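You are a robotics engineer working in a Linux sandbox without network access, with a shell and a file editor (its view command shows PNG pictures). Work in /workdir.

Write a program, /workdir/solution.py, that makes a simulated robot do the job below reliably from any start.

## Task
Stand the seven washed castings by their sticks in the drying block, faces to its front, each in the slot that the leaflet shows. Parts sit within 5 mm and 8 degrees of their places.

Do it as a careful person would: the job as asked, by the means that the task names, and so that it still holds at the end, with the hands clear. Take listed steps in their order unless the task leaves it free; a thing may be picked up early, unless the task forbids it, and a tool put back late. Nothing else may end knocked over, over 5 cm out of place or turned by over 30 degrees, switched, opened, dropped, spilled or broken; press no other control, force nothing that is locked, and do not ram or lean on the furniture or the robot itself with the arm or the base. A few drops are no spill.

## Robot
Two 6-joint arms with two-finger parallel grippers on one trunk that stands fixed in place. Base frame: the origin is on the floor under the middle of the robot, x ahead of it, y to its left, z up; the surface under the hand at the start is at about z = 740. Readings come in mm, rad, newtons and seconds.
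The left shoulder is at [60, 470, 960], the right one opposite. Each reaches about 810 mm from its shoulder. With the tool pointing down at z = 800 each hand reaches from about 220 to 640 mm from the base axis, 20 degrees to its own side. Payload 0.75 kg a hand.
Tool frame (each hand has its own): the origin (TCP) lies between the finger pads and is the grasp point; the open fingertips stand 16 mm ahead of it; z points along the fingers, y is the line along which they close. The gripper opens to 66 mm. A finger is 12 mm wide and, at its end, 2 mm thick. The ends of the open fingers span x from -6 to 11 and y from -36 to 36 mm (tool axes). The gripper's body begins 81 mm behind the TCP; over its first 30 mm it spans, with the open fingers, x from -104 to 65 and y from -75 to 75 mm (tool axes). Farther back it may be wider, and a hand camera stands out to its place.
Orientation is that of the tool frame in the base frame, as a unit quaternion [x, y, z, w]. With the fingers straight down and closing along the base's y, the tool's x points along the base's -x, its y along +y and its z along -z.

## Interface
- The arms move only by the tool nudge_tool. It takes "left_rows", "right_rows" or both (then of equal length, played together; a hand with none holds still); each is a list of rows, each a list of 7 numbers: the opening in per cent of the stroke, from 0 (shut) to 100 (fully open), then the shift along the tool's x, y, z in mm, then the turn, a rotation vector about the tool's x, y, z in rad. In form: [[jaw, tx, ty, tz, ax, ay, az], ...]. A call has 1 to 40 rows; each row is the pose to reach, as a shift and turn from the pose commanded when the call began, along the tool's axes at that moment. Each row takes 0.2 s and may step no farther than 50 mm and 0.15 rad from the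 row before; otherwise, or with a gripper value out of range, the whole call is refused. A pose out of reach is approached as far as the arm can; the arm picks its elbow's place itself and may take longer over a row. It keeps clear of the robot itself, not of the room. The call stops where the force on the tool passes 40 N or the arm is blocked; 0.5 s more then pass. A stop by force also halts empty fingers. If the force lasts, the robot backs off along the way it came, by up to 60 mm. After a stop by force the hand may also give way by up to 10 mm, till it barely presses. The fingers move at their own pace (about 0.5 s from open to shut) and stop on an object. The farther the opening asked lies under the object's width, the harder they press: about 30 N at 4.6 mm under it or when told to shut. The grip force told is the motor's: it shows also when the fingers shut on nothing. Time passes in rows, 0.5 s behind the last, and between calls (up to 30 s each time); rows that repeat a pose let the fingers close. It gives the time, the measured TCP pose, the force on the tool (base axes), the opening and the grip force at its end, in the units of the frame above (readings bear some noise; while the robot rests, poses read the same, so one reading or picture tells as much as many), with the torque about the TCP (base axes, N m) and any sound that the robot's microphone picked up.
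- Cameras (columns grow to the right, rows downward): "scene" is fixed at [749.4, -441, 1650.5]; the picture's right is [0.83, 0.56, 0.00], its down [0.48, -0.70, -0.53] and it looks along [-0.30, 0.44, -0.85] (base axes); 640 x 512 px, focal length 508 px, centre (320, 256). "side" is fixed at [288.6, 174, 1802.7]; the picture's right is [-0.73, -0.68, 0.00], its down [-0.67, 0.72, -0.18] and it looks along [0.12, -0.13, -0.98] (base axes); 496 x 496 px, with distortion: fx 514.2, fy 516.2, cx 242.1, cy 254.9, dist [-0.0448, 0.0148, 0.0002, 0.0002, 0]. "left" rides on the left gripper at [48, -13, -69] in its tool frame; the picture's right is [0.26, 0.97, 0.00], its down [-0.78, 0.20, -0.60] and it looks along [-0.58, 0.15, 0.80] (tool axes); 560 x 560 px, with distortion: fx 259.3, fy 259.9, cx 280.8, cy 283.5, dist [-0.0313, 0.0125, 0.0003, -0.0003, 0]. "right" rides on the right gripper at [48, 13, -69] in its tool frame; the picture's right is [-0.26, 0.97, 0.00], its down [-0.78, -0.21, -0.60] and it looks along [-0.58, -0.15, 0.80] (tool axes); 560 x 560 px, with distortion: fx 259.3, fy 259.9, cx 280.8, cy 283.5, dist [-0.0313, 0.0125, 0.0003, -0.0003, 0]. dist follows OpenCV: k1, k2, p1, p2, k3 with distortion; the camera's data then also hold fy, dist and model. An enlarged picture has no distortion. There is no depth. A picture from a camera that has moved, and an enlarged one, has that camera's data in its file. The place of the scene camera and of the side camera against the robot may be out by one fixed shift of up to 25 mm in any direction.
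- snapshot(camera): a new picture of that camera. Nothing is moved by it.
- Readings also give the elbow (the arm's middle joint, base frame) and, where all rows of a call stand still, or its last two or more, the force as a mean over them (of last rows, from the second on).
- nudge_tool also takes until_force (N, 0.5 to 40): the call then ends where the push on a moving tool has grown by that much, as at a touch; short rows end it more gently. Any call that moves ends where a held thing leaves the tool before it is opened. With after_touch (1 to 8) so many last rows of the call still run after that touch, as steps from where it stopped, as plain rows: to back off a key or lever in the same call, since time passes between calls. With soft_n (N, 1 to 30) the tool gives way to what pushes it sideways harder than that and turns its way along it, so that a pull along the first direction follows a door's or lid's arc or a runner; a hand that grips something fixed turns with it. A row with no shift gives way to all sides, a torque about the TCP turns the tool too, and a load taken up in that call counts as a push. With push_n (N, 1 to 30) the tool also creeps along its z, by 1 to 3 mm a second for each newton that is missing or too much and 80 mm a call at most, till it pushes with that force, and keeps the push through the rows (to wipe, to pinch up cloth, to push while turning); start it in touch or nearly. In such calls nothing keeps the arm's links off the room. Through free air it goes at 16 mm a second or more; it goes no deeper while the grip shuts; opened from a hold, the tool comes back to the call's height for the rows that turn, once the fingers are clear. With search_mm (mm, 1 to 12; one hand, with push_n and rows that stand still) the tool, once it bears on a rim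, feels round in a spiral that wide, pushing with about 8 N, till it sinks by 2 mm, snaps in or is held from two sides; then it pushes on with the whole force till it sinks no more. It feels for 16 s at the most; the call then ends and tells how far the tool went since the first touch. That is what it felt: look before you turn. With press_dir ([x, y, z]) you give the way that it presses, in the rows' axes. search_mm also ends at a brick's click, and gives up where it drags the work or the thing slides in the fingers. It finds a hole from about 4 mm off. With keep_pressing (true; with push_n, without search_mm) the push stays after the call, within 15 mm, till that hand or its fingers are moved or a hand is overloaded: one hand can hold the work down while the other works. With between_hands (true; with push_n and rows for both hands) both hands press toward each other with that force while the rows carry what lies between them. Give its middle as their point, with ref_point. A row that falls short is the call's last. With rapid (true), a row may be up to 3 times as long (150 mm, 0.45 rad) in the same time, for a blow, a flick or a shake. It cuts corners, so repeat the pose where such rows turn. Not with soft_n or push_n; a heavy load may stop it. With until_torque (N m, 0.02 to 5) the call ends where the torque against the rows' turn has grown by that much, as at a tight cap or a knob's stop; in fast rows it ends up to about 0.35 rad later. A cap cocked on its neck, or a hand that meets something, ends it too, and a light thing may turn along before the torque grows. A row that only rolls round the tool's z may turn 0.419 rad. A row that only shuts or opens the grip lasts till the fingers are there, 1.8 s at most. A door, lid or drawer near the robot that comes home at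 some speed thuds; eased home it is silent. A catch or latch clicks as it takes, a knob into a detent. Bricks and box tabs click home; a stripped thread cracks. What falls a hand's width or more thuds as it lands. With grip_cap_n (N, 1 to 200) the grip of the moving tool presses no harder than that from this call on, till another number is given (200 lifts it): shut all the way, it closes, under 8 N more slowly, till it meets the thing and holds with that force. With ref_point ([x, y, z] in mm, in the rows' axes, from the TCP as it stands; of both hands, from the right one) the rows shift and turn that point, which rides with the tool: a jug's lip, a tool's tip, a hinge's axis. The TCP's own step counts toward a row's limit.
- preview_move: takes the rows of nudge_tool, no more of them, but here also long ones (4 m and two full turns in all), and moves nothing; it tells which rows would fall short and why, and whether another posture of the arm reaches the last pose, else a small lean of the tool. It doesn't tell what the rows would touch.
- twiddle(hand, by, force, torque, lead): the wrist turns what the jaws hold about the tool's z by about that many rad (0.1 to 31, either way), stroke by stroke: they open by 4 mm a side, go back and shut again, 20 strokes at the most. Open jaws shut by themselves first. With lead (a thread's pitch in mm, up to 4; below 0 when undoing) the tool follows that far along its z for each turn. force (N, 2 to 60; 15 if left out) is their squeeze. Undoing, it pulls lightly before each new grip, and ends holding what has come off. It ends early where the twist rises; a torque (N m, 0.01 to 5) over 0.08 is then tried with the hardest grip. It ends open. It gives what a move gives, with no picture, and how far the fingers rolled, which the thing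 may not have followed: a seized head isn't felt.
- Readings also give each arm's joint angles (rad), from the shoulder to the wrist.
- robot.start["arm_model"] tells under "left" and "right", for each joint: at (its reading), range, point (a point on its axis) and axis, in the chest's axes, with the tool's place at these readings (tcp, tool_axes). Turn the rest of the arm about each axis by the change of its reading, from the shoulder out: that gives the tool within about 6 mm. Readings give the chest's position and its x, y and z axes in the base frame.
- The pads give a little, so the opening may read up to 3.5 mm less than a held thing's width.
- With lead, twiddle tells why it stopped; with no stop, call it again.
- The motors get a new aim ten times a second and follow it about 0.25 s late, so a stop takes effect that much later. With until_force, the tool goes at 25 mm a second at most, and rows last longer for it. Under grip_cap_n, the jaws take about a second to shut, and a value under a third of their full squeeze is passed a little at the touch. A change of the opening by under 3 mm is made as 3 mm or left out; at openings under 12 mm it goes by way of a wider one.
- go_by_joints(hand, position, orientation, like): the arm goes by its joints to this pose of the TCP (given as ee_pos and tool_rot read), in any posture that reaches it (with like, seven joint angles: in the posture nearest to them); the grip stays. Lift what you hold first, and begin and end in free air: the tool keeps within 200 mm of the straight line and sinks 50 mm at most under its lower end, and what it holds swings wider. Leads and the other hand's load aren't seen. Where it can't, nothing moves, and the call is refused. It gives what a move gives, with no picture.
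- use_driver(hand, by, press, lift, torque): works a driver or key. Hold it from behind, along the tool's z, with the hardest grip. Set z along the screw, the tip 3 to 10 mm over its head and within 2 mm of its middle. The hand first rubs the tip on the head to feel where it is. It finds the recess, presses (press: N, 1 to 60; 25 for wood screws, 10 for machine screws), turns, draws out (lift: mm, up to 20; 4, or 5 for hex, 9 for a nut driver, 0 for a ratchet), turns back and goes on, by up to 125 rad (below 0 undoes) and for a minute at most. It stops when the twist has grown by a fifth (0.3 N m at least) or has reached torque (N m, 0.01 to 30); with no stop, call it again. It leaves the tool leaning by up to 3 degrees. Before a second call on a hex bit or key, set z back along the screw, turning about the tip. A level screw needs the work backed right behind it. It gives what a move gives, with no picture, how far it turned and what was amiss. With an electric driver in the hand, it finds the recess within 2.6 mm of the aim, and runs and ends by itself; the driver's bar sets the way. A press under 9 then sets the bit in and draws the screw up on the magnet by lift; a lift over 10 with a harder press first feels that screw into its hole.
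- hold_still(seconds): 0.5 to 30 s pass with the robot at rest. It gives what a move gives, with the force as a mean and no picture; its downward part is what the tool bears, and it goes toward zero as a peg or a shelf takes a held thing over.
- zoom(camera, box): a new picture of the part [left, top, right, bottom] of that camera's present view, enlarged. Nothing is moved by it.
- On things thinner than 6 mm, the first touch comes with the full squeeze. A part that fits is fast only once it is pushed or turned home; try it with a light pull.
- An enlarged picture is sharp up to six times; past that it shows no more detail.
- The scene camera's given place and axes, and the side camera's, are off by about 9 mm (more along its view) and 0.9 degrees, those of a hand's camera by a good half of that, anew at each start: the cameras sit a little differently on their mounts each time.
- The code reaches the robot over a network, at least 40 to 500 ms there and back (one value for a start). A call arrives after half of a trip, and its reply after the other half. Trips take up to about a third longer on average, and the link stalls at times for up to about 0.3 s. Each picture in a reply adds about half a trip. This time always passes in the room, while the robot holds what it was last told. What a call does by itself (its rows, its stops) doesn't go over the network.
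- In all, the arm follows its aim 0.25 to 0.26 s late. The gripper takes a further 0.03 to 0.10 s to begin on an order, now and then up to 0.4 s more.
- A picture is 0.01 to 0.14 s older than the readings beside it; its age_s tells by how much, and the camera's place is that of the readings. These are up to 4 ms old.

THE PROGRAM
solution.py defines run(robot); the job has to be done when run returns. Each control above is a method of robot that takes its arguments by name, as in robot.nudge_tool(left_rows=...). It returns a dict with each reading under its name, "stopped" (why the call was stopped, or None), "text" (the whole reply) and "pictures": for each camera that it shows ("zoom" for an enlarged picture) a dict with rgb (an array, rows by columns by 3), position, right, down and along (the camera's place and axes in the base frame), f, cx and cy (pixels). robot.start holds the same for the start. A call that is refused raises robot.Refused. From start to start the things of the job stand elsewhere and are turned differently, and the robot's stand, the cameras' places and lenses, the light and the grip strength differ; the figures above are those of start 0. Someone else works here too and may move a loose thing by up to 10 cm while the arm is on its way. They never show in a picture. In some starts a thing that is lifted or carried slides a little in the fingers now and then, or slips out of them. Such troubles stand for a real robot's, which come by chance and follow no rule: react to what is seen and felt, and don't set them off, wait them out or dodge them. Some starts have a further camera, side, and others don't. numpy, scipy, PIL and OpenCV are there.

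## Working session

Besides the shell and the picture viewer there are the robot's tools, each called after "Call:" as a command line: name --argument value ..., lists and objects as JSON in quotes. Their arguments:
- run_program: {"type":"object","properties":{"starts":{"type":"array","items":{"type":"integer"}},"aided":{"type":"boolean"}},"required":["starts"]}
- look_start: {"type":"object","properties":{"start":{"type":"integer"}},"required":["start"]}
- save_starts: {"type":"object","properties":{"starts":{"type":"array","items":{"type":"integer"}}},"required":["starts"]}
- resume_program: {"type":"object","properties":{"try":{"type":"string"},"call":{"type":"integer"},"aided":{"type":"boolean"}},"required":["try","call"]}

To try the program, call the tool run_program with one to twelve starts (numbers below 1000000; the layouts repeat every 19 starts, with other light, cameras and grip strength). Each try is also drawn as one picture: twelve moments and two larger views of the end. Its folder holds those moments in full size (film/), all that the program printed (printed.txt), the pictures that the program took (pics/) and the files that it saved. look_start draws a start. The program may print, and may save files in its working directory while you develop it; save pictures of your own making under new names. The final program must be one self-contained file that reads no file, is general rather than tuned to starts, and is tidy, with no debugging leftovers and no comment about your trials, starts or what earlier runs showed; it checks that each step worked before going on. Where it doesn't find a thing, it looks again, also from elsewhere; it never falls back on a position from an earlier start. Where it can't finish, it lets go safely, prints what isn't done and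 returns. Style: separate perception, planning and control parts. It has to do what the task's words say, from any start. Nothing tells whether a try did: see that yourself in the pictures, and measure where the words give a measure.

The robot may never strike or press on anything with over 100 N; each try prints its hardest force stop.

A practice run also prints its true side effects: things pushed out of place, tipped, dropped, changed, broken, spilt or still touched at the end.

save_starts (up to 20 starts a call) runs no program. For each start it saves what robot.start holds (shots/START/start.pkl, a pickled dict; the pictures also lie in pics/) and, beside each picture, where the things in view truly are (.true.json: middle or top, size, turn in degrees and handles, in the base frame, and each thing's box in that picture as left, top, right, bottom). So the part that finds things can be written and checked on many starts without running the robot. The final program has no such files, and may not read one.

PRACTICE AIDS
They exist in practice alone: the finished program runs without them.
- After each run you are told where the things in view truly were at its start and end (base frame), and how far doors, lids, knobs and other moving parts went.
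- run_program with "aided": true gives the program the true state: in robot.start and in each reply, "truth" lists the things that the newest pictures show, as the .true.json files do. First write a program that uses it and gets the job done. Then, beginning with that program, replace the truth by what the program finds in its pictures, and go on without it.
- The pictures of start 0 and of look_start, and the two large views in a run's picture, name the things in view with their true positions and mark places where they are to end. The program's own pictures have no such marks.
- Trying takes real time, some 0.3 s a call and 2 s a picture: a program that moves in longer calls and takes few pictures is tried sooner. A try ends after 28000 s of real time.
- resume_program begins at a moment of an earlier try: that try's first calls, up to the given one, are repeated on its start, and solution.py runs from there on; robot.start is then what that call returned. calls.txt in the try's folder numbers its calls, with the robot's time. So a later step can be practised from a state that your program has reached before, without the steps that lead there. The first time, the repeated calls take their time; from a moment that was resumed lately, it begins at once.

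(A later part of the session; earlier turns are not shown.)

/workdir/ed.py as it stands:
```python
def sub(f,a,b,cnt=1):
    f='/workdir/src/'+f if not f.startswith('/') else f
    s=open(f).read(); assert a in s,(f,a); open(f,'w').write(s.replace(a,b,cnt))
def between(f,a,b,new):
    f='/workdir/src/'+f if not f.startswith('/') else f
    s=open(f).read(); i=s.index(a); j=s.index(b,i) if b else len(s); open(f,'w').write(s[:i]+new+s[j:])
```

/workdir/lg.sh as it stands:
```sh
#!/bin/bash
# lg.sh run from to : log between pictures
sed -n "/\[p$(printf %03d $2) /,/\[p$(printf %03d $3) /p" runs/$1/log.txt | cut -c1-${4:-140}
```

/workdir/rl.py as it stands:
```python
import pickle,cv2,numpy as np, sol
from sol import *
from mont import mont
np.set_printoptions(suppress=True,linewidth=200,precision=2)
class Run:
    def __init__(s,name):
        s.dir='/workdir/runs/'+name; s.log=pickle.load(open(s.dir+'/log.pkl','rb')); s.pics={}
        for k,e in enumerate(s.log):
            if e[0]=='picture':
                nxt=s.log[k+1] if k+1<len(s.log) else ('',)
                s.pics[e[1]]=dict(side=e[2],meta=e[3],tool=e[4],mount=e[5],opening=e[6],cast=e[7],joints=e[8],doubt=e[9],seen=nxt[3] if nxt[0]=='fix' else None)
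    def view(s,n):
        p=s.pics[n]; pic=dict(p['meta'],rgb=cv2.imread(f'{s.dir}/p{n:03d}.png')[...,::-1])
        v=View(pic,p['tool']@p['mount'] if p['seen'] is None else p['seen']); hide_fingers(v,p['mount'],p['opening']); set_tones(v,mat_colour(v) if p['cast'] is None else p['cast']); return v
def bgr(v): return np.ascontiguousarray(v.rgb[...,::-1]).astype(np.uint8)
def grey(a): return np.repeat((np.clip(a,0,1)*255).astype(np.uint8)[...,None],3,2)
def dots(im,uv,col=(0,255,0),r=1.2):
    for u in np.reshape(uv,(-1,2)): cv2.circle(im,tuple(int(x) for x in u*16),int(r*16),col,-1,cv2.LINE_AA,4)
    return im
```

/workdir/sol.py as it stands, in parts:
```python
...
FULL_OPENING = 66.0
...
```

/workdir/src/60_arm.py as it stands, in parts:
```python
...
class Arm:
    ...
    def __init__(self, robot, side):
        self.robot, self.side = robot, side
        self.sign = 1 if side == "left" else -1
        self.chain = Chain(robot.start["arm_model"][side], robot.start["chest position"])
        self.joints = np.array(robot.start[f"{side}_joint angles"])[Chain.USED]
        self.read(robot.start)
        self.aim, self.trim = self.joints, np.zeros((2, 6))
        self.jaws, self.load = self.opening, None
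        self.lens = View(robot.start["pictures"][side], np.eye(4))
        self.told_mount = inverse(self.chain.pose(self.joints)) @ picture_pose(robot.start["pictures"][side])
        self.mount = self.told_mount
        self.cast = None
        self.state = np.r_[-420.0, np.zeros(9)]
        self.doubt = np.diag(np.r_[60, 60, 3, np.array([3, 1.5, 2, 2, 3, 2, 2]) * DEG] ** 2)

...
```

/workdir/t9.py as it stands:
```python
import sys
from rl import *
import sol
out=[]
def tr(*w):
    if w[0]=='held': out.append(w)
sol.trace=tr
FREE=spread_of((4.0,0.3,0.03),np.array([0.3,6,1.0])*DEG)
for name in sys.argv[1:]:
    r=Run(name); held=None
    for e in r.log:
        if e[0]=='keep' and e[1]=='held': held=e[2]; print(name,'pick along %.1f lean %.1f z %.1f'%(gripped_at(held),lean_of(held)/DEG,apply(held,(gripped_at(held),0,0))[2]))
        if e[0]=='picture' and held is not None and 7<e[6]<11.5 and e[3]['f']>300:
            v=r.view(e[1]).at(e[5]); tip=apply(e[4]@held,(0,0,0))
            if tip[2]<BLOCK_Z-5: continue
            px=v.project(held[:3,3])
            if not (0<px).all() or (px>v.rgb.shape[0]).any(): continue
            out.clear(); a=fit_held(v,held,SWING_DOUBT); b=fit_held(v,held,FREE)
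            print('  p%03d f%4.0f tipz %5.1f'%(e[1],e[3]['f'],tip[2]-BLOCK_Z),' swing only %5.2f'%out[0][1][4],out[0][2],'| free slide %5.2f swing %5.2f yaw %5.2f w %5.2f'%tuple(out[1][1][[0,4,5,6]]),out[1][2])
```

Call:
run_program --starts '[2,6,9,10,15,18]'

```text
start 2: the program ran to its end; ended at 742 s after 420 calls; force stops 0; side effects: none; picture: runs/015_start2/film.png
truly, at the start (base frame, mm): drying block middle [443.0, -55.0, 771.0], turned -90.0 degrees; washed stone portal middle [378.0, 340.0, 764.0], turned -90.0 degrees; washed brick portal middle [376.0, 210.0, 764.0], turned -90.0 degrees; washed bridge face middle [376.0, -332.0, 764.0], turned -90.0 degrees; washed left-hand stone wall middle [327.0, -137.0, 764.0], turned -90.0 degrees; washed right-hand stone wall middle [383.0, -463.0, 764.0], turned -90.0 degrees; washed left-hand brick wall middle [327.0, 73.0, 764.0], turned -90.0 degrees; washed right-hand brick wall middle [327.0, -38.0, 764.0], turned -90.0 degrees; long work board middle [375.0, -55.0, 750.0], turned -90.0 degrees; drying leaflet middle [656.0, -99.0, 873.0], turned -78.0 degrees
truly, at the end (base frame, mm): drying block middle [443.0, -55.0, 771.0], turned -90.0 degrees; washed stone portal middle [417.0, 69.0, 827.0], turned -90.0 degrees; washed brick portal middle [417.0, -42.0, 824.0], turned -90.0 degrees; washed bridge face middle [416.0, -171.0, 824.0], turned -90.0 degrees; washed left-hand stone wall middle [461.0, 81.0, 831.0], turned -90.0 degrees; washed right-hand stone wall middle [460.0, -11.0, 831.0], turned -90.0 degrees; washed left-hand brick wall middle [460.0, -99.0, 831.0], turned -90.0 degrees; washed right-hand brick wall middle [460.0, -191.0, 831.0],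 turned -90.0 degrees; yellow plug middle [340.0, 558.0, 746.0], turned -91.0 degrees; red plug middle [292.0, 575.0, 746.0], turned -91.0 degrees; red lead middle [571.0, 574.0, 742.0]; white lead middle [571.0, 608.0, 742.0]; yellow lead middle [619.0, 557.0, 742.0]; green lead middle [571.0, 642.0, 742.0]; blue lead middle [619.0, 591.0, 742.0]; long work board middle [375.0, -55.0, 750.0], turned -90.0 degrees
75 the bridge face has moved in the fingers
118 survey incomplete
All seven castings stand in their slots.

start 6: the program ran to its end; ended at 818 s after 463 calls; force stops 0; side effects: none; picture: runs/015_start6/film.png
truly, at the start (base frame, mm): drying block middle [493.0, 45.0, 771.0], turned -90.0 degrees; washed stone portal middle [428.0, 440.0, 764.0], turned -90.0 degrees; washed brick portal middle [425.0, 310.0, 764.0], turned -90.0 degrees; washed bridge face middle [426.0, -232.0, 764.0], turned -90.0 degrees; washed left-hand stone wall middle [377.0, -37.0, 764.0], turned -90.0 degrees; washed right-hand stone wall middle [433.0, -363.0, 764.0], turned -90.0 degrees; washed left-hand brick wall middle [377.0, 173.0, 764.0], turned -90.0 degrees; washed right-hand brick wall middle [377.0, 62.0, 764.0], turned -90.0 degrees; long work board middle [425.0, 45.0, 750.0], turned -90.0 degrees; yellow plug middle [390.0, 658.0, 746.0], turned -91.0 degrees
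truly, at the end (base frame, mm): drying block middle [494.0, 44.0, 771.0], turned -90.0 degrees; washed stone portal middle [467.0, 168.0, 827.0], turned -90.0 degrees; washed brick portal middle [468.0, 54.0, 824.0], turned -90.0 degrees; washed bridge face middle [467.0, -73.0, 824.0], turned -90.0 degrees; washed left-hand stone wall middle [511.0, 179.0, 831.0], turned -90.0 degrees; washed right-hand stone wall middle [511.0, 88.0, 831.0], turned -90.0 degrees; washed left-hand brick wall middle [511.0, -1.0, 831.0], turned -90.0 degrees; washed right-hand brick wall middle [511.0, -92.0, 831.0], turned -90.0 degrees; long work board middle [425.0, 45.0, 750.0], turned -90.0 degrees
28 the fingers don't get down to the left-hand stone wall's stick
118 survey incomplete
130 survey incomplete
All seven castings stand in their slots.

start 9: the program ran to its end; ended at 5 s after 4 calls; force stops 0; side effects: none; picture: runs/015_start9/film.png
truly, at the start (base frame, mm): drying block middle [441.0, -1.0, 771.0], turned -86.0 degrees; washed stone portal middle [352.0, 389.0, 764.0], turned -86.0 degrees; washed brick portal middle [357.0, 259.0, 764.0], turned -86.0 degrees; washed bridge face middle [391.0, -282.0, 764.0], turned -86.0 degrees; washed left-hand stone wall middle [330.0, -90.0, 764.0], turned -86.0 degrees; washed right-hand stone wall middle [406.0, -412.0, 764.0], turned -86.0 degrees; washed left-hand brick wall middle [317.0, 119.0, 764.0], turned -86.0 degrees; washed right-hand brick wall middle [324.0, 8.0, 764.0], turned -86.0 degrees; long work board middle [373.0, -6.0, 750.0], turned -86.0 degrees; drying leaflet middle [691.0, 1.0, 873.0], turned -94.0 degrees
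truly, at the end (base frame, mm): drying block middle [441.0, -1.0, 771.0], turned -86.0 degrees; washed stone portal middle [352.0, 389.0, 764.0], turned -86.0 degrees; washed brick portal middle [357.0, 259.0, 764.0], turned -86.0 degrees; washed bridge face middle [391.0, -282.0, 764.0], turned -86.0 degrees; washed left-hand stone wall middle [330.0, -90.0, 764.0], turned -86.0 degrees; washed right-hand stone wall middle [406.0, -412.0, 764.0], turned -86.0 degrees; washed left-hand brick wall middle [317.0, 119.0, 764.0], turned -86.0 degrees; washed right-hand brick wall middle [324.0, 8.0, 764.0], turned -86.0 degrees; yellow plug middle [340.0, 608.0, 746.0], turned -91.0 degrees; red plug middle [292.0, 625.0, 746.0], turned -91.0 degrees; blue plug middle [340.0, 642.0, 746.0], turned -91.0 degrees; white plug middle [292.0, 659.0, 746.0], turned -91.0 degrees; black plug middle [340.0, 676.0, 746.0], turned -91.0 degrees; green plug middle [292.0, 693.0, 746.0], turned -91.0 degrees; red lead middle [571.0, 624.0, 742.0]; yellow lead middle [619.0, 607.0, 742.0]
0 the left arm refused to move: 100.15151515151514 is not a number
Not done: the left-hand stone wall, the right-hand stone wall, the left-hand brick wall, the right-hand brick wall, the stone portal, the brick portal, the bridge face.

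start 10: the program ran to its end; ended at 1549 s after 711 calls; force stops 1, the hardest at 40 N; side effects: none; picture: runs/015_start10/film.png
truly, at the start (base frame, mm): drying block middle [443.0, 45.0, 771.0], turned -90.0 degrees; washed stone portal middle [379.0, 440.0, 764.0], turned -90.0 degrees; washed brick portal middle [376.0, 310.0, 764.0], turned -90.0 degrees; washed bridge face middle [376.0, -232.0, 764.0], turned -90.0 degrees; washed left-hand stone wall middle [327.0, -37.0, 764.0], turned -90.0 degrees; washed right-hand stone wall middle [383.0, -363.0, 764.0], turned -90.0 degrees; washed left-hand brick wall middle [327.0, 173.0, 764.0], turned -90.0 degrees; washed right-hand brick wall middle [327.0, 62.0, 764.0], turned -90.0 degrees; long work board middle [375.0, 45.0, 750.0], turned -90.0 degrees
truly, at the end (base frame, mm): drying block middle [444.0, 46.0, 771.0], turned -90.0 degrees; washed stone portal middle [417.0, 170.0, 827.0], turned -90.0 degrees; washed brick portal middle [418.0, 57.0, 824.0], turned -90.0 degrees; washed bridge face middle [299.0, -236.0, 759.0], turned -89.0 degrees; washed left-hand stone wall middle [461.0, 182.0, 831.0], turned -90.0 degrees; washed right-hand stone wall middle [461.0, 89.0, 831.0], turned -90.0 degrees; washed left-hand brick wall middle [461.0, 2.0, 831.0], turned -90.0 degrees; washed right-hand brick wall middle [461.0, -90.0, 831.0], turned -90.0 degrees; long work board middle [375.0, 45.0, 750.0], turned -90.0 degrees; red lead middle [571.0, 674.0, 742.0]; yellow lead middle [619.0, 657.0, 742.0]; white lead middle [571.0, 708.0, 742.0]
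29 the left arm was stopped: stopped in row 7 (left hand): the held
46 moved in hand 1 -5
48 moved in hand -2 9
60 the left arm was stopped: stopped in row 7 (left hand): the held
78 moved in hand -1 1
85 the right arm was stopped: stopped in row 10 (right hand): the f
87 moved in hand -2 58
120 the right-hand stone wall has moved in the fingers
122 moved in hand 5 0
157 moved in hand -1 10
159 moved in hand 0 0
165 the bridge face has moved in the fingers
167 moved in hand 2 4
169 moved in hand 0 0
185 the right arm was stopped: stopped in row 10 (right hand): the h
205 no move
217 no move
229 no move
Not done: the bridge face.

start 15: the program ran to its end; ended at 1405 s after 748 calls; force stops 0; side effects: none; picture: runs/015_start15/film.png
truly, at the start (base frame, mm): drying block middle [543.0, -2.0, 771.0], turned -89.0 degrees; washed stone portal middle [469.0, 391.0, 764.0], turned -89.0 degrees; washed brick portal middle [469.0, 261.0, 764.0], turned -89.0 degrees; washed bridge face middle [483.0, -281.0, 764.0], turned -89.0 degrees; washed left-hand stone wall middle [429.0, -87.0, 764.0], turned -89.0 degrees; washed right-hand stone wall middle [493.0, -412.0, 764.0], turned -89.0 degrees; washed left-hand brick wall middle [424.0, 123.0, 764.0], turned -89.0 degrees; washed right-hand brick wall middle [427.0, 12.0, 764.0], turned -89.0 degrees; long work board middle [475.0, -4.0, 750.0], turned -89.0 degrees
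truly, at the end (base frame, mm): drying block middle [544.0, -2.0, 771.0], turned -88.0 degrees; washed stone portal middle [514.0, 122.0, 827.0], turned -90.0 degrees; washed brick portal middle [517.0, 9.0, 824.0], turned -88.0 degrees; washed bridge face middle [521.0, -119.0, 824.0], turned -89.0 degrees; washed left-hand stone wall middle [557.0, 134.0, 831.0], turned -88.0 degrees; washed right-hand stone wall middle [560.0, 42.0, 831.0], turned -88.0 degrees; washed left-hand brick wall middle [562.0, -45.0, 831.0], turned -88.0 degrees; washed right-hand brick wall middle [565.0, -137.0, 831.0], turned -89.0 degrees
93 the bridge face has moved in the fingers
122 stall
123 the stone portal has moved in the fingers
125 moved in hand -1 10
127 the left arm was stopped: stopped in row 7 (left hand): the held
139 survey incomplete
156 moved in hand 0 4
158 moved in hand 0 -6
162 the left arm was stopped: stopped in row 7 (left hand): the held
179 the stone portal has moved in the fingers
194 survey incomplete
211 the stone portal has moved in the fingers
213 moved in hand 0 1
215 moved in hand 0 0
248 survey incomplete
All seven castings stand in their slots.

start 18: the program ran to its end; ended at 4 s after 5 calls; force stops 0; side effects: none; picture: runs/015_start18/film.png
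truly, at the start (base frame, mm): drying block middle [444.0, -105.0, 771.0], turned -89.0 degrees; washed stone portal middle [371.0, 289.0, 764.0], turned -89.0 degrees; washed brick portal middle [371.0, 159.0, 764.0], turned -89.0 degrees; washed bridge face middle [382.0, -383.0, 764.0], turned -89.0 degrees; washed left-hand stone wall middle [329.0, -189.0, 764.0], turned -89.0 degrees; washed right-hand stone wall middle [392.0, -514.0, 764.0], turned -89.0 degrees; washed left-hand brick wall middle [325.0, 21.0, 764.0], turned -89.0 degrees; washed right-hand brick wall middle [327.0, -90.0, 764.0], turned -89.0 degrees; long work board middle [376.0, -106.0, 750.0], turned -89.0 degrees; drying leaflet middle [678.0, -158.0, 873.0], turned -95.0 degrees
truly, at the end (base frame, mm): drying block middle [444.0, -105.0, 771.0], turned -89.0 degrees; washed stone portal middle [371.0, 289.0, 764.0], turned -89.0 degrees; washed brick portal middle [371.0, 159.0, 764.0], turned -89.0 degrees; washed bridge face middle [382.0, -383.0, 764.0], turned -89.0 degrees; washed left-hand stone wall middle [329.0, -189.0, 764.0], turned -89.0 degrees; washed right-hand stone wall middle [392.0, -514.0, 764.0], turned -89.0 degrees; washed left-hand brick wall middle [325.0, 21.0, 764.0], turned -89.0 degrees; washed right-hand brick wall middle [327.0, -90.0, 764.0], turned -89.0 degrees; yellow plug middle [341.0, 508.0, 746.0], turned -91.0 degrees; red plug middle [293.0, 525.0, 746.0], turned -91.0 degrees; blue plug middle [341.0, 542.0, 746.0], turned -91.0 degrees; white plug middle [293.0, 559.0, 746.0], turned -91.0 degrees; black plug middle [341.0, 576.0, 746.0], turned -91.0 degrees; green plug middle [293.0, 593.0, 746.0], turned -91.0 degrees; red lead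 middle [571.0, 524.0, 742.0]; long work board middle [376.0, -106.0, 750.0], turned -89.0 degrees
0 the left arm refused to move: 100.15151515151514 is not a number
0 the left arm refused to move: 100.15151515151514 is not a number
Not done: the left-hand stone wall, the right-hand stone wall, the left-hand brick wall, the right-hand brick wall, the stone portal, the brick portal, the bridge face.
```

```bash
cd /workdir && python - <<'E'
from ed import *
sub('60_arm.py','self.jaws, self.load = self.opening, None','self.jaws, self.load = FULL_OPENING, None')
E
./lg.sh 015_start10 75 89 170 | grep -v "miss \[.*turn"; echo ....; ./lg.sh 015_start10 183 186 170| grep -v "miss \[.*turn"; grep -E "^(scene|match bridge)" runs/015_start10/log.txt | tail -8 | cut -c1-200
```

```text
  [p075 right f=935 tcp [-107.7   37.4  772.2]]
held [-0.38  0.59 -0.   -0.   -0.   -0.55 -0.14] [0.94 0.8 ]
  t=510.1 right tcp [-108.    36.2  787.5] o 9.0 F [-0.4, -0.7, -3.0] e [-2 53  7  6  4 -5]  
  t=513.0 right tcp [-157.3   48.2  888.3] o 9.0 F [4.0, 7.4, 0.9] e [-5 40 13  5 -5 -4]  
  [p076 right f=922 tcp [-157.3   48.   887.6]]
held [ 0.   -0.18  0.   -0.   -1.49  0.06 -0.05] [0.81 0.95]
lay down [-117. -110.  761.] 10.217592543300968 10.217592543300968
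  t=516.8 right tcp [-127.2 -108.7  879. ] o 9.0 F [2.6, 6.5, -1.9] e [ 0 46 -7  7  0 -5]  
  [p077 right f=922 tcp [-126.9 -108.6  879. ]]
held [ 0.02 -0.17 -0.    0.02 -3.16  0.32  0.02] [1.   0.98]
  [p078 right f=259 tcp [-127.1 -108.8  879. ]]
search held -0.7 9 142
EVENT moved in hand -1 1
  [p079 right f=475 tcp [-127.1 -109.   879.1]]
learn right [ 0.21 -1.04  0.43 -0.11  0.36 -0.13] 0 [4.09 1.11 1.41 0.23 1.13 0.1 ]
  t=522.2 right tcp [ -81.3 -112.1  811.8] o 9.0 F [-3.6, -5.3, 2.1] e [ 2  4 16  7  5  0]  
  t=524.7 right tcp [ -80.8 -112.   799.2] o 9.0 F [0.9, 0.0, 2.2] e [1 1 4 4 4 1]  
  t=527.5 right tcp [ -80.1 -110.7  771.5] o 9.0 F [-0.5, -1.5, 1.2] e [1 3 9 3 0 1]  
lay miss [ 0.45  0.15 -1.6 ]
  t=528.9 right tcp [ -80.  -110.2  770.7] o 9.0 F [0.0, -0.1, 4.7] e [ 1  1  9  5 -3 -1]  
lay miss [ 0.33 -0.34 -0.8 ]
  t=530.2 right tcp [ -80.1 -110.1  770.5] o 9.0 F [-2.9, -5.1, 4.7] e [-1 -1 10 11 -5 -6]  
lay miss [ 0.4  -0.46 -0.62]
  t=531.6 right tcp [ -80.5 -109.7  770.6] o 9.0 F [0.8, 1.8, -1.0] e [-1 24  5  6  2 -1]  
  t=533.2 right tcp [ -80.4 -110.   770.3] o 24.0 F [-0.1, -1.1, -0.5] e [-2 24  7 10  0 -6]  
  t=536.8 right tcp [-129.7 -110.8  880.7] o 24.0 F [3.9, 5.6, -0.3] e [ -6  42  -4   3   1 -10]  
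MOVE 3 right 50 25 None
  t=539.3 right tcp [-111.2 -110.9  878. ] o 24.0 F [-4.2, -5.0, -0.5] e [ 3  2 17 -3 -4  1]  
  t=542.0 right tcp [ -76.3 -110.8  813.6] o 24.0 F [-4.5, -5.0, 0.5] e [ 3  0 23  3 -3  1]  
  [p080 right f=259 tcp [ -76.  -110.4  813. ]]
learn right [-0.12  0.19  1.32  0.04 -0.06 -0.06] 0 [1.5  0.41 0.22 0.1  0.58 0.06]
fit casting [-115.5 -108.9  761. ] [ 0.  -0.  -0.4] [array([0.97, 0.66]), array([0.55, 0.67])]
  t=545.3 right tcp [ -58.8 -109.1  783.3] o 24.0 F [-5.5, -5.0, 1.8] e [ 2  5 14  2  5  2]  
  [p081 right f=259 tcp [ -58.5 -108.7  782.8]]
learn right [ 0.61 -0.13 -0.09 -0.01  0.11 -0.02] 0 [1.19 0.44 0.24 0.14 0.59 0.07]
fit casting [-115.8 -108.8  761. ] [ 0.   0.  -0.4] [array([0.92, 0.64])]
  t=548.4 right tcp [ -61.6 -109.8  771. ] o 24.0 F [1.7, 1.7, 1.6] e [-3  5 -1  2  4  1]  
  t=550.0 right tcp [ -63.9 -112.7  775. ] o 24.0 F [4.7, 6.1, -1.6] e [ -5  45   1   5  -2 -12]  
  t=552.1 right tcp [ -60.8 -108.9  769.4] o 24.0 F [-3.6, -5.6, 1.9] e [ 5  3 19 -2  3  4]  
pick miss [ 1.04 -0.29 -0.09] [ 0.09  0.08 -0.06]
  t=553.9 right tcp [ -59.4 -107.7  769.4] o 8.9 F [-4.6, -5.5, 0.8] e [ 2  5 15  5  0 -6]  
  [p082 right f=708 tcp [ -59.3 -107.5  769.1]]
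held [ 0.03  0.31 -0.    0.    0.   -0.8  -0.03] [0.94 0.72]
  t=557.2 right tcp [ -58.6 -108.1  787.2] o 8.9 F [2.5, 2.7, -2.8] e [-2 48  5  3  0 -6]  
  t=560.2 right tcp [-109.4 -107.2  880.7] o 8.9 F [4.2, 6.1, -1.4] e [-7 45 -5  1  4 -9]  
  [p083 right f=704 tcp [-109.4 -106.7  880.1]]
held [-0.   -0.17  0.    0.18 -0.12  0.05  0.02] [0.97 1.  ]
  t=567.2 right tcp [  24.9 -132.9  874.2] o 8.9 F [0.1, 1.0, 1.1] e [ -1   0   2   7 -13   0]  
  [p084 right f=259 tcp [  24.2 -132.6  874. ]]
held [-0.   -0.07  0.    0.05  1.42  0.29  0.01] [0.94 0.42]
block marks [4.87 0.65 2.  ] 1.8173987
block shares [0.89 0.96 0.94]
learn right [ 4.63  0.12  1.75 -0.12 -0.18  0.06] 3 [0.13 0.27 0.22 0.05 0.08 0.09]
  t=571.5 right tcp [  82.2 -135.2  856.2] o 8.9 F [-2.4, -3.8, 1.2] e [ 3  2 18  7 -1  0]  
  [p085 right f=581 tcp [  81.6 -134.9  856.5]]
held [-0.   -0.15  0.    0.25 -0.27  0.39  0.05] [0.97 1.  ]
block marks [-5.23  0.92  2.85] 1.6957979
block shares [1. 1. 1.]
learn right [ 0.02  0.81 -0.08  0.03 -0.05 -0.08] 0 [0.31 1.4  0.52 0.36 0.22 0.66]
  t=573.9 right tcp [  82.9 -137.4  855.6] o 8.9 F [2.8, 4.6, -3.0] e [ 3 41  2  6 -3  8]  
  t=576.1 right tcp [  80.7 -132.2  852.3] o 8.9 F [-2.0, -3.7, 1.6] e [ -3  -2  17  13 -13  -3]  
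slot miss [-1.96  1.86] 4.9 [-0.25 -0.2  -0.17]
  t=577.6 right tcp [  83.1 -137.1  856.1] o 8.9 F [2.8, 4.6, -4.0] e [ 3 39  0  9 -3  2]  
  t=579.8 right tcp [  82.7 -133.7  850.3] o 8.9 F [-1.8, -4.4, 1.5] e [ -4   3  12  18 -12  -8]  
slot miss [0.37 0.46] 2.9 [ 0.08 -0.21  0.17]
  t=581.1 right tcp [  82.4 -132.8  845.7] o 8.9 F [0.7, -0.7, 2.1] e [-2  2 11  1 -9  6]  
bow -1.7
  t=584.2 right tcp [  85.3 -132.   843.3] o 9.0 F [-1.4, -2.9, 5.6] e [ -4   1  -1   8  -5 -12]  
sink 6.0 -4.0 [-4.22 -2.56] [ 0.57  0.63 -0.32]
  t=587.4 right tcp [  88.9 -132.2  842.4] o 8.9 F [0.5, -2.1, 6.4] e [-6 -3  6 -5 -5 -5]  
sink 6.0 -4.8 [-8.61 -2.19] [ 0.83  1.46 -0.7 ]
  t=590.5 right tcp [  94.6 -132.3  840.2] o 8.9 F [-0.1, -4.0, 9.7] e [-9 -7  2 -6 -1 -9]  
sink 11.0 -6.7 [-15.52  -1.9 ] [ 0.99  2.7  -0.87]
  t=593.7 right tcp [  97.4 -132.8  838. ] o 9.0 F [0.4, -1.7, 4.8] e [-4  1  2  6 -1 -4]  
sink 6.0 -8.8 [-19.    -1.37] [ 1.05  3.37 -0.7 ]
  t=596.9 right tcp [ 100.1 -132.9  836. ] o 9.1 F [-0.4, -3.6, 7.1] e [-4  1  4 -2  0 -3]  
sink 6.0 -10.6 [-22.53  -1.08] [ 1.29  4.27 -0.82]
  t=600.0 right tcp [ 102.5 -132.8  834.9] o 9.1 F [0.5, -1.5, 6.0] e [-5 -5  8  0 -8 -8]  
sink 6.0 -11.6 [-25.45  -0.98] [ 1.55  4.84 -1.2 ]
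  t=603.2 right tcp [ 106.6 -132.8  832.3] o 9.1 F [0.4, -0.9, 6.8] e [ -7  -8   9 -11  -2   7]  
sink 11.0 -13.9 [-30.78  -1.32] [ 1.2   6.1  -1.41]
  t=606.4 right tcp [ 109.3 -133.   830.9] o 9.0 F [2.0, -1.0, 5.1] e [-5 -2  5  2 -3 -7]  
sink 6.0 -15.1 [-34.23  -0.97] [ 1.44  6.84 -1.54]
  t=609.6 right tcp [ 113.5 -132.7  827.3] o 9.0 F [1.2, -1.7, 6.7] e [-6 -3  1 -1  1 -3]  
sink 11.0 -18.3 [-39.51  -1.36] [ 1.32  8.   -1.48]
  t=612.8 right tcp [ 115.9 -132.4  825. ] o 9.0 F [1.3, -0.9, 7.1] e [-5 -1  6 -3 -6 -1]  
sink 6.0 -20.4 [-42.53  -1.7 ] [ 1.43  8.67 -1.82]
  t=615.9 right tcp [ 116.7 -130.9  824.7] o 9.1 F [-6.7, -6.4, 10.2] e [  0  -6   5  10  -7 -25]  
sink 6.0 -20.6 [-43.84  -2.44] [ 2.26  9.13 -2.26]
  t=619.2 right tcp [ 116.9 -127.4  826.9] o 9.1 F [-11.5, -10.5, 19.4] e [  4 -18   9   2   2 -33]  
sink 11.0 -17.9 [-45.31  -5.11] [ 3.36 10.48 -3.08]
  t=622.0 right tcp [ 117.3 -121.   830.5] o 9.0 F [-2.2, -1.8, 5.4] e [0 0 0 0 0 0] stopped in row 10 (right hand): the force on the tool passed its limit at 40 N (the r
EVENT the right arm was stopped: stopped in row 10 (right hand): the force on the tool passed its limit at 40 N (the readings are from after the stop); the commanded pose
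  t=624.8 right tcp [ 118.7 -119.   875.2] o 9.0 F [2.4, 5.0, -3.3] e [-2 23  3 -8  0 14]  
  t=627.2 right tcp [  89.8 -117.7  913.1] o 9.0 F [3.4, 4.3, -2.5] e [-4 24 -2 -3 -1 11]  
  t=635.0 right tcp [ -71.  -119.8  898.3] o 9.0 F [-3.6, -5.5, -2.4] e [ 3  3 19 -2 -6  0]  
  [p086 right f=704 tcp [ -70.7 -119.3  897.6]]
held [ 0.   -0.75  0.   -0.01 -3.81 -0.75 -0.22] [0.06 0.05]
  [p087 right f=259 tcp [ -70.6 -119.3  897.7]]
search held -1.2 -33 119
EVENT moved in hand -2 58
lay down [-117. -110.  761.] -33.002495689948965 -23.00249568994896
  t=640.3 right tcp [-119.  -110.2  881.4] o 9.0 F [0.9, 6.2, -0.2] e [-5 37  0  4  1 -1]  
  [p088 right f=749 tcp [-119.6 -110.1  881.5]]
held [ 0.01 -0.12  0.01  0.04  0.09  0.11 -0.04] [1.   0.95]
  [p089 right f=475 tcp [-119.7 -110.2  881.5]]
....
  [p183 right f=259 tcp [ -12.7 -279.6  814.5]]
learn right [ 0.02  0.33  0.32 -0.01  0.03  0.07] 0 [0.98 0.49 0.34 0.13 0.37 0.07]
fit casting [ -53. -279.  761.] [-0.  -0.  -0.7] [array([0.86, 0.88])]
  t=1295.0 right tcp [   2.3 -278.9  784.2] o 23.8 F [-4.9, -1.5, 2.3] e [ 5  2 16 -1 -2  5]  
  [p184 right f=259 tcp [   2.8 -278.5  783.5]]
learn right [ 0.12 -0.03  0.22 -0.    0.12  0.01] 0 [0.65 0.48 0.33 0.16 0.3  0.09]
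fit casting [ -53. -279.  761.] [ 0.   0.  -0.8] [array([0.82, 0.93])]
  t=1298.1 right tcp [   2.8 -279.4  772.6] o 23.8 F [-4.4, -2.3, 2.3] e [ 6  3 13 -6 -1  6]  
  t=1299.7 right tcp [   0.  -281.1  776.6] o 23.8 F [4.2, 3.3, -2.3] e [-3 45 -9  0  2 -2]  
  t=1301.9 right tcp [   3.6 -279.2  770.2] o 23.8 F [-3.4, -1.4, 2.3] e [ 4  4 10 -4  4  1]  
pick miss [-0.49 -0.62 -0.86] [-0.18 -0.09 -0.2 ]
  t=1303.6 right tcp [   4.8 -279.1  769.9] o 9.0 F [-1.9, -0.4, 3.4] e [ 2  3 11 -2 -2  1]  
  [p185 right f=691 tcp [   4.8 -278.5  769.4]]
held [-0.43  0.45  0.   -0.02  0.   -0.28  0.01] [0.91 0.98]
  t=1306.9 right tcp [   4.4 -279.3  786.7] o 9.0 F [3.1, 1.2, -3.2] e [ 1 45  4  1 -6  2]  
  t=1310.1 right tcp [ -47.8 -278.3  880.4] o 0.0 F [1.9, 1.6, 0.5] e [0 0 0 0 0 0] stopped in row 10 (right hand): the held thing left the tool; the commanded pose is no
EVENT the right arm was stopped: stopped in row 10 (right hand): the held thing left the tool; the commanded pose is now the measured one
  t=1311.7 right tcp [ -47.8 -278.4  880.4] o 24.0 F [-1.2, -1.0, -0.1] e [0 0 0 0 0 0]  
  t=1314.3 right tcp [ -45.4 -276.8  918.4] o 24.0 F [0.0, -2.3, -3.6] e [-1 26  9  3 -5 -8]  
  t=1316.8 right tcp [ -75.1 -276.4  949.6] o 24.0 F [4.6, 3.7, -0.5] e [-2 19 -8 -5 -3  0]  
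  t=1321.0 right tcp [ -36.4 -450.1  968.6] o 24.0 F [5.3, 1.8, 0.5] e [ 4 29 -3  2  7  0]  
  t=1323.1 left tcp [-50.4 379.4 937.5] o 66.0 F [-0.2, 0.4, 1.8] e [ 9  5  5 -5 -4  7]  
  [p186 left f=475 tcp [-50.8 379.6 937.1]]
match bridge face 0.69 [-134.22 -281.22] 0
scene [68.92  0.58] [0, 1, 2, 3, 5] {6: array([-134., -281.,  749.]), 4: array([-56., 395., 761.])}
match bridge face 0.69 [-134.22 -281.22] 0
scene [68.96  0.48] [0, 1, 2, 3, 4, 5] {6: array([-134., -281.,  749.])}
match bridge face 0.69 [-134.22 -281.22] 0
scene [68.95  0.49] [0, 1, 2, 3, 4, 5] {6: array([-134., -281.,  749.])}
match bridge face 0.68 [-134.22 -281.22] 0
scene [68.93  0.53] [0, 1, 2, 3, 4, 5] {6: array([-134., -281.,  749.])}
```

```bash
cd /workdir; ./lg.sh 015_start6 26 29 130 | grep -v "miss \[.*turn" | head -40; echo ....; ./lg.sh 015_start15 122 123 130| grep -v "miss \[.*turn"; for r in 2 6 15; do grep -B3 "survey incomplete" runs/015_start$r/log.txt | cut -c1-150 | head -8; done
```

```text
  [p026 left f=259 tcp [ 34.1 -47.  847. ]]
standing [-0.08 -0.66  0.97 -2.19 -2.4  -1.96] 1.0
MOVE 0 left 50 -10 [-117.  120.]
  t=116.8 left tcp [-113.4  -84.8  880.3] o 23.8 F [-2.4, 6.8, -0.9] e [ 3  3 19 -1 -3  1]  
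  t=119.2 left tcp [-77.  -86.7 814. ] o 23.8 F [-2.6, 4.6, 0.8] e [ 3  8 16  2 -2  6]  
  [p027 left f=259 tcp [-76.7 -86.6 813.9]]
learn left [-2.23  0.93 -2.4   0.72  0.09  0.26] 1 [0.71 0.51 0.52 0.13 0.34 0.1 ]
fit casting [-112.9  -85.   761. ] [ 0.  -0.  -0.1] [array([0.63, 0.98]), array([0.37, 0.66])]
  t=121.7 left tcp [-63.3 -84.4 785.3] o 23.8 F [-4.4, 7.3, 1.2] e [ 3  4 20  0  2  6]  
  [p028 left f=259 tcp [-62.9 -84.6 785.4]]
learn left [-1.26 -0.76 -0.69  0.32 -0.56  0.12] 2 [0.73 0.58 0.52 0.2  0.45 0.13]
fit casting [-113.   -85.1  761. ] [ 0. -0. -0.] [array([0.55, 0.99]), array([0.31, 0.37])]
  t=123.9 left tcp [-62.5 -86.1 772.7] o 23.8 F [-2.3, 4.5, 2.1] e [ 2  8 13 -2 -2  5]  
  t=125.7 left tcp [-65.2 -92.3 783.6] o 23.8 F [0.1, -0.4, -1.6] e [-4 53 12 -1 -3 -4]  
  t=127.7 left tcp [-64.2 -84.5 769.1] o 23.8 F [0.1, 0.3, 1.2] e [ 3  7  7  1 -4 -1]  
pick miss [ 1.53 -0.58  1.63] [-0.08 -0.25  0.09]
  t=129.5 left tcp [-67.1 -92.2 785.6] o 23.8 F [0.4, -2.0, -2.1] e [-3 46 16  2 -5  5]  
  t=131.5 left tcp [-64.5 -84.6 768.6] o 23.8 F [-2.0, 4.1, 2.1] e [ 4 12  2  4  3  1]  
pick miss [ 1.86 -0.5   2.15] [-0.29 -0.37 -0.15]
  t=133.3 left tcp [-67.5 -90.6 779.8] o 23.8 F [0.0, 0.3, -2.9] e [-2 56  9 -1  2  6]  
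  t=135.1 left tcp [-61.7 -85.6 772.7] o 23.8 F [0.1, 1.6, 1.3] e [ 1  7  2  6  0 -6]  
pick miss [-0.93  0.58 -1.98] [ 0.26 -0.03  0.25]
  t=136.8 left tcp [-67.4 -92.2 782.5] o 23.8 F [2.0, -2.3, -2.8] e [-1 52 14 -4 -7  4]  
  t=138.9 left tcp [-62.7 -85.  769.4] o 23.8 F [1.2, -3.0, 0.9] e [ 0 13 -3  9  4 -9]  
pick miss [ 0.02 -0.07  1.33] [-0.08 -0.25  0.1 ]
  t=140.7 left tcp [-65.4 -92.1 786.3] o 23.8 F [4.7, -9.2, -2.0] e [-4 47  9 -2 -4  6]  
  t=142.7 left tcp [-62.9 -85.3 773.4] o 23.8 F [1.2, -2.3, 1.1] e [ 2  4  6  5  0 -5]  
pick miss [ 0.15  0.25 -2.65] [0.16 0.2  0.  ]
  t=144.5 left tcp [-67.6 -91.  781.6] o 23.8 F [2.6, -4.6, -1.5] e [-2 50  8 -2 -2  5]  
  t=146.5 left tcp [-63.5 -85.8 769.5] o 23.8 F [-0.5, 0.1, 1.4] e [ 3 11 -2  6  3 -4]  
pick miss [0.8  0.72 1.26] [-0.07 -0.03 -0.01]
  t=148.3 left tcp [-68.1 -92.8 782.2] o 23.8 F [4.9, -8.7, -1.3] e [-1 53  3  1 -2  1]  
  t=150.3 left tcp [-62.5 -84.2 769.4] o 23.8 F [-2.4, 4.0, 1.9] e [ 2  8  8  1 -5 -2]  
pick miss [-0.25 -0.9   1.37] [-0.06  0.2  -0.03]
  t=152.1 left tcp [-67.1 -89.6 779.7] o 23.8 F [-0.8, 1.7, -2.0] e [-3 61 -6 -3 11 -3]  
  t=153.9 left tcp [-63.4 -85.6 772.1] o 23.8 F [-0.3, -1.0, 1.3] e [ 3 13 -7  6 11 -5]  
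pick miss [ 0.74  0.52 -1.35] [-0.18 -0.26 -0.01]
EVENT the fingers don't get down to the left-hand stone wall's stick
  t=154.9 left tcp [-63.3 -85.5 771.8] o 23.8 F [-0.4, 0.8, 1.4] e [ 3 13 -4  4  8 -3]  
  t=157.1 left tcp [-63.2 -86.4 805.5] o 23.8 F [-0.7, 0.8, -3.5] e [ 0 49 18  0 -7  2]  
....
  [p122 left f=664 tcp [ 38.9 125.2 859.3]]
held [ 0.01 -0.57 -0.    0.05  0.94 -1.32  0.02] [1. 1.]
block marks [ 0.29  0.5  -0.  ] 2.2968936
block shares [1.   1.   0.97]
learn left [ 0.3  -0.26 -0.03  0.05  0.01 -0.02] 0 [0.27 0.27 0.33 0.1  0.09 0.12]
  t=822.8 left tcp [ 34.  123.9 857.3] o 9.0 F [3.5, -4.2, -3.4] e [-1 48 -4  6  4 -4]  
  t=824.7 left tcp [ 38.6 125.6 854.7] o 9.0 F [-2.6, 2.4, 1.8] e [ 2  5 14  2 -6  1]  
slot miss [-0.13  0.37] 4.7 [0.08 0.02 0.11]
  t=825.8 left tcp [ 39.1 126.6 848.5] o 9.0 F [-3.0, 3.7, 4.9] e [ 0  2 12 -6 -6  3]  
bow -1.5
  t=828.6 left tcp [ 42.2 126.  847.6] o 9.0 F [0.7, 2.2, 5.5] e [-4  1  1 -9 -2  5]  
sink 6.0 -2.3 [-4.77  0.05] [-0.25  0.53  0.45]
  t=829.7 left tcp [ 42.3 126.  847.6] o 9.0 F [-0.5, -0.1, 0.0] e [ 0 27  5  3 -2  1]  
EVENT stall
  t=832.1 left tcp [ 42.5 124.9 866. ] o 9.0 F [2.5, -3.4, -3.2] e [ 1 49 -3 -2  2  7]  
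  t=834.6 left tcp [ 38.4 125.3 859.3] o 9.0 F [-3.2, 4.5, 2.3] e [ 0  7  9  5 -4 -4]  
  [p123 left f=670 tcp [ 38.4 125.5 859. ]]
  t=715.3 right tcp [ -25.8 -344.1  970.2] o 65.8 F [4.1, 1.4, 1.0] e [ 1 19  5  4  2 -1]  
      miss [ 1 -7  6  4 -9 -4] turn [-168  -88   93  -13  -33 -163]
match block 0.19411294
EVENT survey incomplete
  t=761.1 right tcp [ -90.6 -456.   968.1] o 65.8 F [4.3, 2.1, 0.7] e [ 5 23  2  2  3  5]  
      miss [-1 -3  3  3 -8  4] turn [-155 -110  121  -10  -32 -148]
match block 0.16662882
EVENT survey incomplete
--
  t=787.9 right tcp [ -89.5 -456.   967.9] o 65.8 F [4.7, 1.4, 1.0] e [ 3 27 -2  4  2  4]  
      miss [-2  3 -3  3 -3  1] turn [-174  -89   81   -6   -4 -168]
match block 0.17712161
  t=893.3 right tcp [-145.4 -394.4  968.8] o 65.9 F [4.5, 1.1, 0.6] e [-2 35 -4  5  6  3]  
      miss [-4  8 -4  0  0 -1] turn [-126 -144  158  -10  -41 -117]
match block 0.18362099
EVENT survey incomplete
--
  t=1134.4 right tcp [-148.7 -392.7  968.7] o 65.9 F [4.4, 1.3, 1.3] e [ 5 37 -2  3  7  9]  
      miss [ 6 -2  5 -2  1  8] turn [-124 -142  157  -11  -40 -116]
match block 0.19574362
```

```bash
cd /workdir && for r in 2 10 15; do grep -B4 "has moved in the fingers" runs/015_start$r/log.txt | grep -E "^held|\[p" | cut -c1-150; done; python t9.py 015_start10 015_start15 | awk '/pick/{p=$0; next} {s=$0; sub(/.*swing only/,"",s); split(s,a," "); if (a[1]>1.5||a[1]<-1.5) {if(p)print p; p=""; print}}'; grep -h "block shares" runs/015_start15/log.txt | awk 'length>60' | cut -c1-200
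```

```text
  [p075 right f=259 tcp [ -18.1 -117.1  878. ]]
held [ 0.   -0.2  -0.    0.08  0.84  0.02 -0.06] [0.82 0.32]
  [p120 left f=259 tcp [ 26.2  45.6 877.7]]
held [-0.   -0.4  -0.    0.02  4.75  0.34 -0.04] [0.88 0.24]
  [p165 right f=259 tcp [ -16.8 -117.   875.7]]
held [-0.01 -0.4   0.   -0.02  4.41 -1.04  0.13] [0.74 0.3 ]
  [p093 right f=259 tcp [ -17.5 -119.   876.1]]
held [-0.    0.27  0.    0.06  0.3   0.03  0.1 ] [0.5  0.69]
  [p123 left f=670 tcp [ 38.4 125.5 859. ]]
held [ 0.01 -0.54 -0.01  0.06  3.23 -2.01  0.08] [0.97 0.95]
  [p179 left f=259 tcp [-18.7 125.2 875.3]]
held [ 0.   -2.02 -0.    0.08 -3.4  -2.55  0.91] [0.68 0.57]
  [p211 left f=259 tcp [-19.1 123.8 875.7]]
held [-0.01 -1.25  0.    0.02  2.11 -1.08  0.3 ] [0.55 0.71]
015_start10 pick along 35.0 lean 9.9 z 9.2
  p045 f 980 tipz  86.6  swing only -2.33 [0.94 1.  ] | free slide  0.07 swing -1.50 yaw -1.22 w -0.05 [0.88 1.  ]
  p047 f 973 tipz  84.9  swing only -3.65 [0.94 1.  ] | free slide  0.11 swing -2.00 yaw -1.20 w -0.03 [1.   0.98]
  p049 f 475 tipz  85.0  swing only -4.50 [0.94 0.92] | free slide  0.09 swing -3.18 yaw -1.30 w  0.00 [1.   0.92]
015_start10 pick along 33.7 lean 10.2 z 9.0
  p077 f 922 tipz  79.5  swing only -3.16 [1.   0.98] | free slide  0.08 swing -1.77 yaw  0.16 w -0.00 [1.   0.98]
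  p079 f 475 tipz  79.6  swing only -4.44 [1.  0.8] | free slide  0.04 swing -4.02 yaw  0.19 w  0.05 [1.  0.8]
015_start10 pick along 50.7 lean 25.0 z 10.0
  p086 f 704 tipz  88.6  swing only -3.81 [0.06 0.05] | free slide -1.97 swing -5.46 yaw -0.69 w -0.26 [0.08 0.02]
  p088 f 749 tipz  42.7  swing only  2.63 [0.06 0.22] | free slide -0.80 swing  0.75 yaw -1.37 w  0.16 [0.06 0.25]
  p089 f 475 tipz  42.7  swing only  2.76 [0.  0.4] | free slide -1.34 swing -0.52 yaw -0.17 w  0.07 [0.  0.4]
015_start10 pick along 52.4 lean 24.5 z 9.6
  p121 f 745 tipz  91.2  swing only 10.28 [0.97 0.29] | free slide -2.47 swing  3.65 yaw  0.18 w  0.05 [1.   0.31]
  p123 f 690 tipz  79.8  swing only  1.54 [0.62 0.12] | free slide -7.12 swing -5.20 yaw -1.54 w  0.14 [0.71 0.48]
  p124 f 475 tipz  79.7  swing only  6.15 [0.56 0.29] | free slide -4.59 swing -5.12 yaw -1.55 w  0.14 [0.68 0.26]
015_start10 pick along 52.2 lean 24.8 z 9.7
  p156 f 685 tipz  80.4  swing only  3.46 [1.   0.88] | free slide  0.16 swing  3.86 yaw  0.04 w  0.08 [1.   0.88]
  p158 f 644 tipz  69.8  swing only  3.49 [0.97 0.9 ] | free slide  0.55 swing  4.86 yaw -0.05 w  0.06 [0.97 0.81]
  p160 f 475 tipz  69.9  swing only  3.48 [0.94 0.71] | free slide  0.68 swing  5.25 yaw -0.08 w  0.07 [0.97 0.71]
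015_start10 pick along 51.6 lean 25.2 z 9.9
  p164 f 701 tipz  80.6  swing only  1.62 [1.   0.92] | free slide  0.56 swing  3.00 yaw -0.71 w  0.05 [1.   0.92]
  p166 f 701 tipz  89.2  swing only  4.23 [1.  0.3] | free slide  0.23 swing  4.86 yaw -0.86 w -0.00 [1.  0.3]
  p168 f 644 tipz  76.2  swing only  5.93 [1.   0.25] | free slide  0.10 swing  4.67 yaw -0.78 w  0.01 [1.  0.3]
  p170 f 475 tipz  76.3  swing only  3.93 [1.  0.3] | free slide  0.51 swing  5.23 yaw -0.78 w  0.01 [1.  0.3]
015_start15 pick along 49.4 lean -9.8 z 7.1
  p033 f 831 tipz   0.7  swing only  9.56 [0.16 0.3 ] | free slide -5.84 swing 21.73 yaw -4.01 w  0.18 [0.37 0.32]
015_start15 pick along 49.4 lean -19.7 z 9.8
  p047 f 758 tipz   2.3  swing only -4.11 [0.5  0.15] | free slide  0.04 swing -1.05 yaw  4.03 w  0.21 [0.53 0.1 ]
015_start15 pick along 49.5 lean -9.7 z 9.8
  p061 f 783 tipz  -1.6  swing only  6.88 [0.41 0.32] | free slide -0.37 swing  9.97 yaw  5.03 w  0.02 [0.57 0.3 ]
015_start15 pick along 49.4 lean -10.1 z 8.5
  p075 f 846 tipz  -2.7  swing only  2.72 [0.29 0.05] | free slide  1.84 swing -11.44 yaw -3.03 w  0.02 [0.36 0.08]
015_start15 pick along 53.6 lean 24.6 z 9.9
  p123 f 670 tipz   8.8  swing only  3.23 [0.97 0.95] | free slide  2.26 swing 11.10 yaw -0.59 w -0.16 [1. 1.]
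  p124 f 738 tipz  90.7  swing only  3.19 [0.94 0.92] | free slide  2.34 swing 11.39 yaw -0.37 w -0.15 [0.97 1.  ]
  p126 f 708 tipz  72.5  swing only  5.05 [0.86 0.9 ] | free slide  2.35 swing 14.56 yaw -0.24 w -0.15 [0.97 1.  ]
  p127 f 475 tipz  72.5  swing only  5.00 [0.83 0.9 ] | free slide  2.42 swing 14.88 yaw -0.20 w -0.15 [0.97 1.  ]
015_start15 pick along 35.5 lean 9.7 z 9.7
  p155 f 988 tipz  87.2  swing only  3.07 [0.94 1.  ] | free slide  0.14 swing  1.00 yaw -0.94 w  0.02 [0.94 1.  ]
  p157 f 974 tipz  78.1  swing only  3.17 [1. 1.] | free slide  0.14 swing  0.99 yaw -1.00 w  0.02 [1. 1.]
  p159 f 475 tipz  78.1  swing only  3.60 [1. 1.] | free slide  0.13 swing  1.70 yaw -0.86 w  0.01 [1. 1.]
015_start15 pick along 52.1 lean 24.8 z 11.0
  p212 f 766 tipz  89.1  swing only  4.21 [0.94 1.  ] | free slide -1.87 swing -1.02 yaw -0.67 w  0.04 [0.94 1.  ]
  p214 f 758 tipz  79.2  swing only  4.22 [1. 1.] | free slide -1.80 swing -0.83 yaw -0.65 w  0.04 [0.97 1.  ]
  p216 f 475 tipz  79.3  swing only  4.24 [0.97 1.  ] | free slide -1.74 swing -0.66 yaw -0.62 w  0.04 [0.97 1.  ]
block shares [0.92 1.   0.   0.79 0.94 0.94 1.   1.   1.   0.94 0.9  1.   0.9  0.99]
block shares [0.89 0.98 0.9  0.72 0.91 0.94 0.   0.79 0.84 0.52 0.81]
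block shares [0.97 0.95 1.   0.71 0.74 1.   0.96 0.84 0.93 0.85 0.88 0.95 0.59 0.7  0.92 0.65 0.66 0.88 0.89 1.   1.   0.91 0.69 0.88 0.95 0.92 0.86 0.92 0.8  0.66 0.68]
block shares [1.   1.   0.9  0.74 0.9  0.87 0.   0.68 0.7  0.42 0.67]
block shares [0.74 0.85 1.   0.75 0.77 1.   0.95 0.75 0.95 0.79 0.5  0.96 0.51 0.69 0.97 0.66 0.62 0.89 1.   1.   0.91 0.71 0.91 0.93 1.   1.   0.9  0.84 0.67 0.61]
block shares [1.   0.94 0.9  0.71 0.85 0.93 0.   0.6  0.68 0.42 0.67]
block shares [0.71 0.75 0.94 0.77 0.69 0.97 0.66 0.67 0.88 0.86 0.69 0.96 0.51 0.7  0.94 0.61 0.62 0.9  1.   0.   0.4  0.94 0.58 0.82 0.73 1.   1.   0.9  0.77 0.7  0.67]
```

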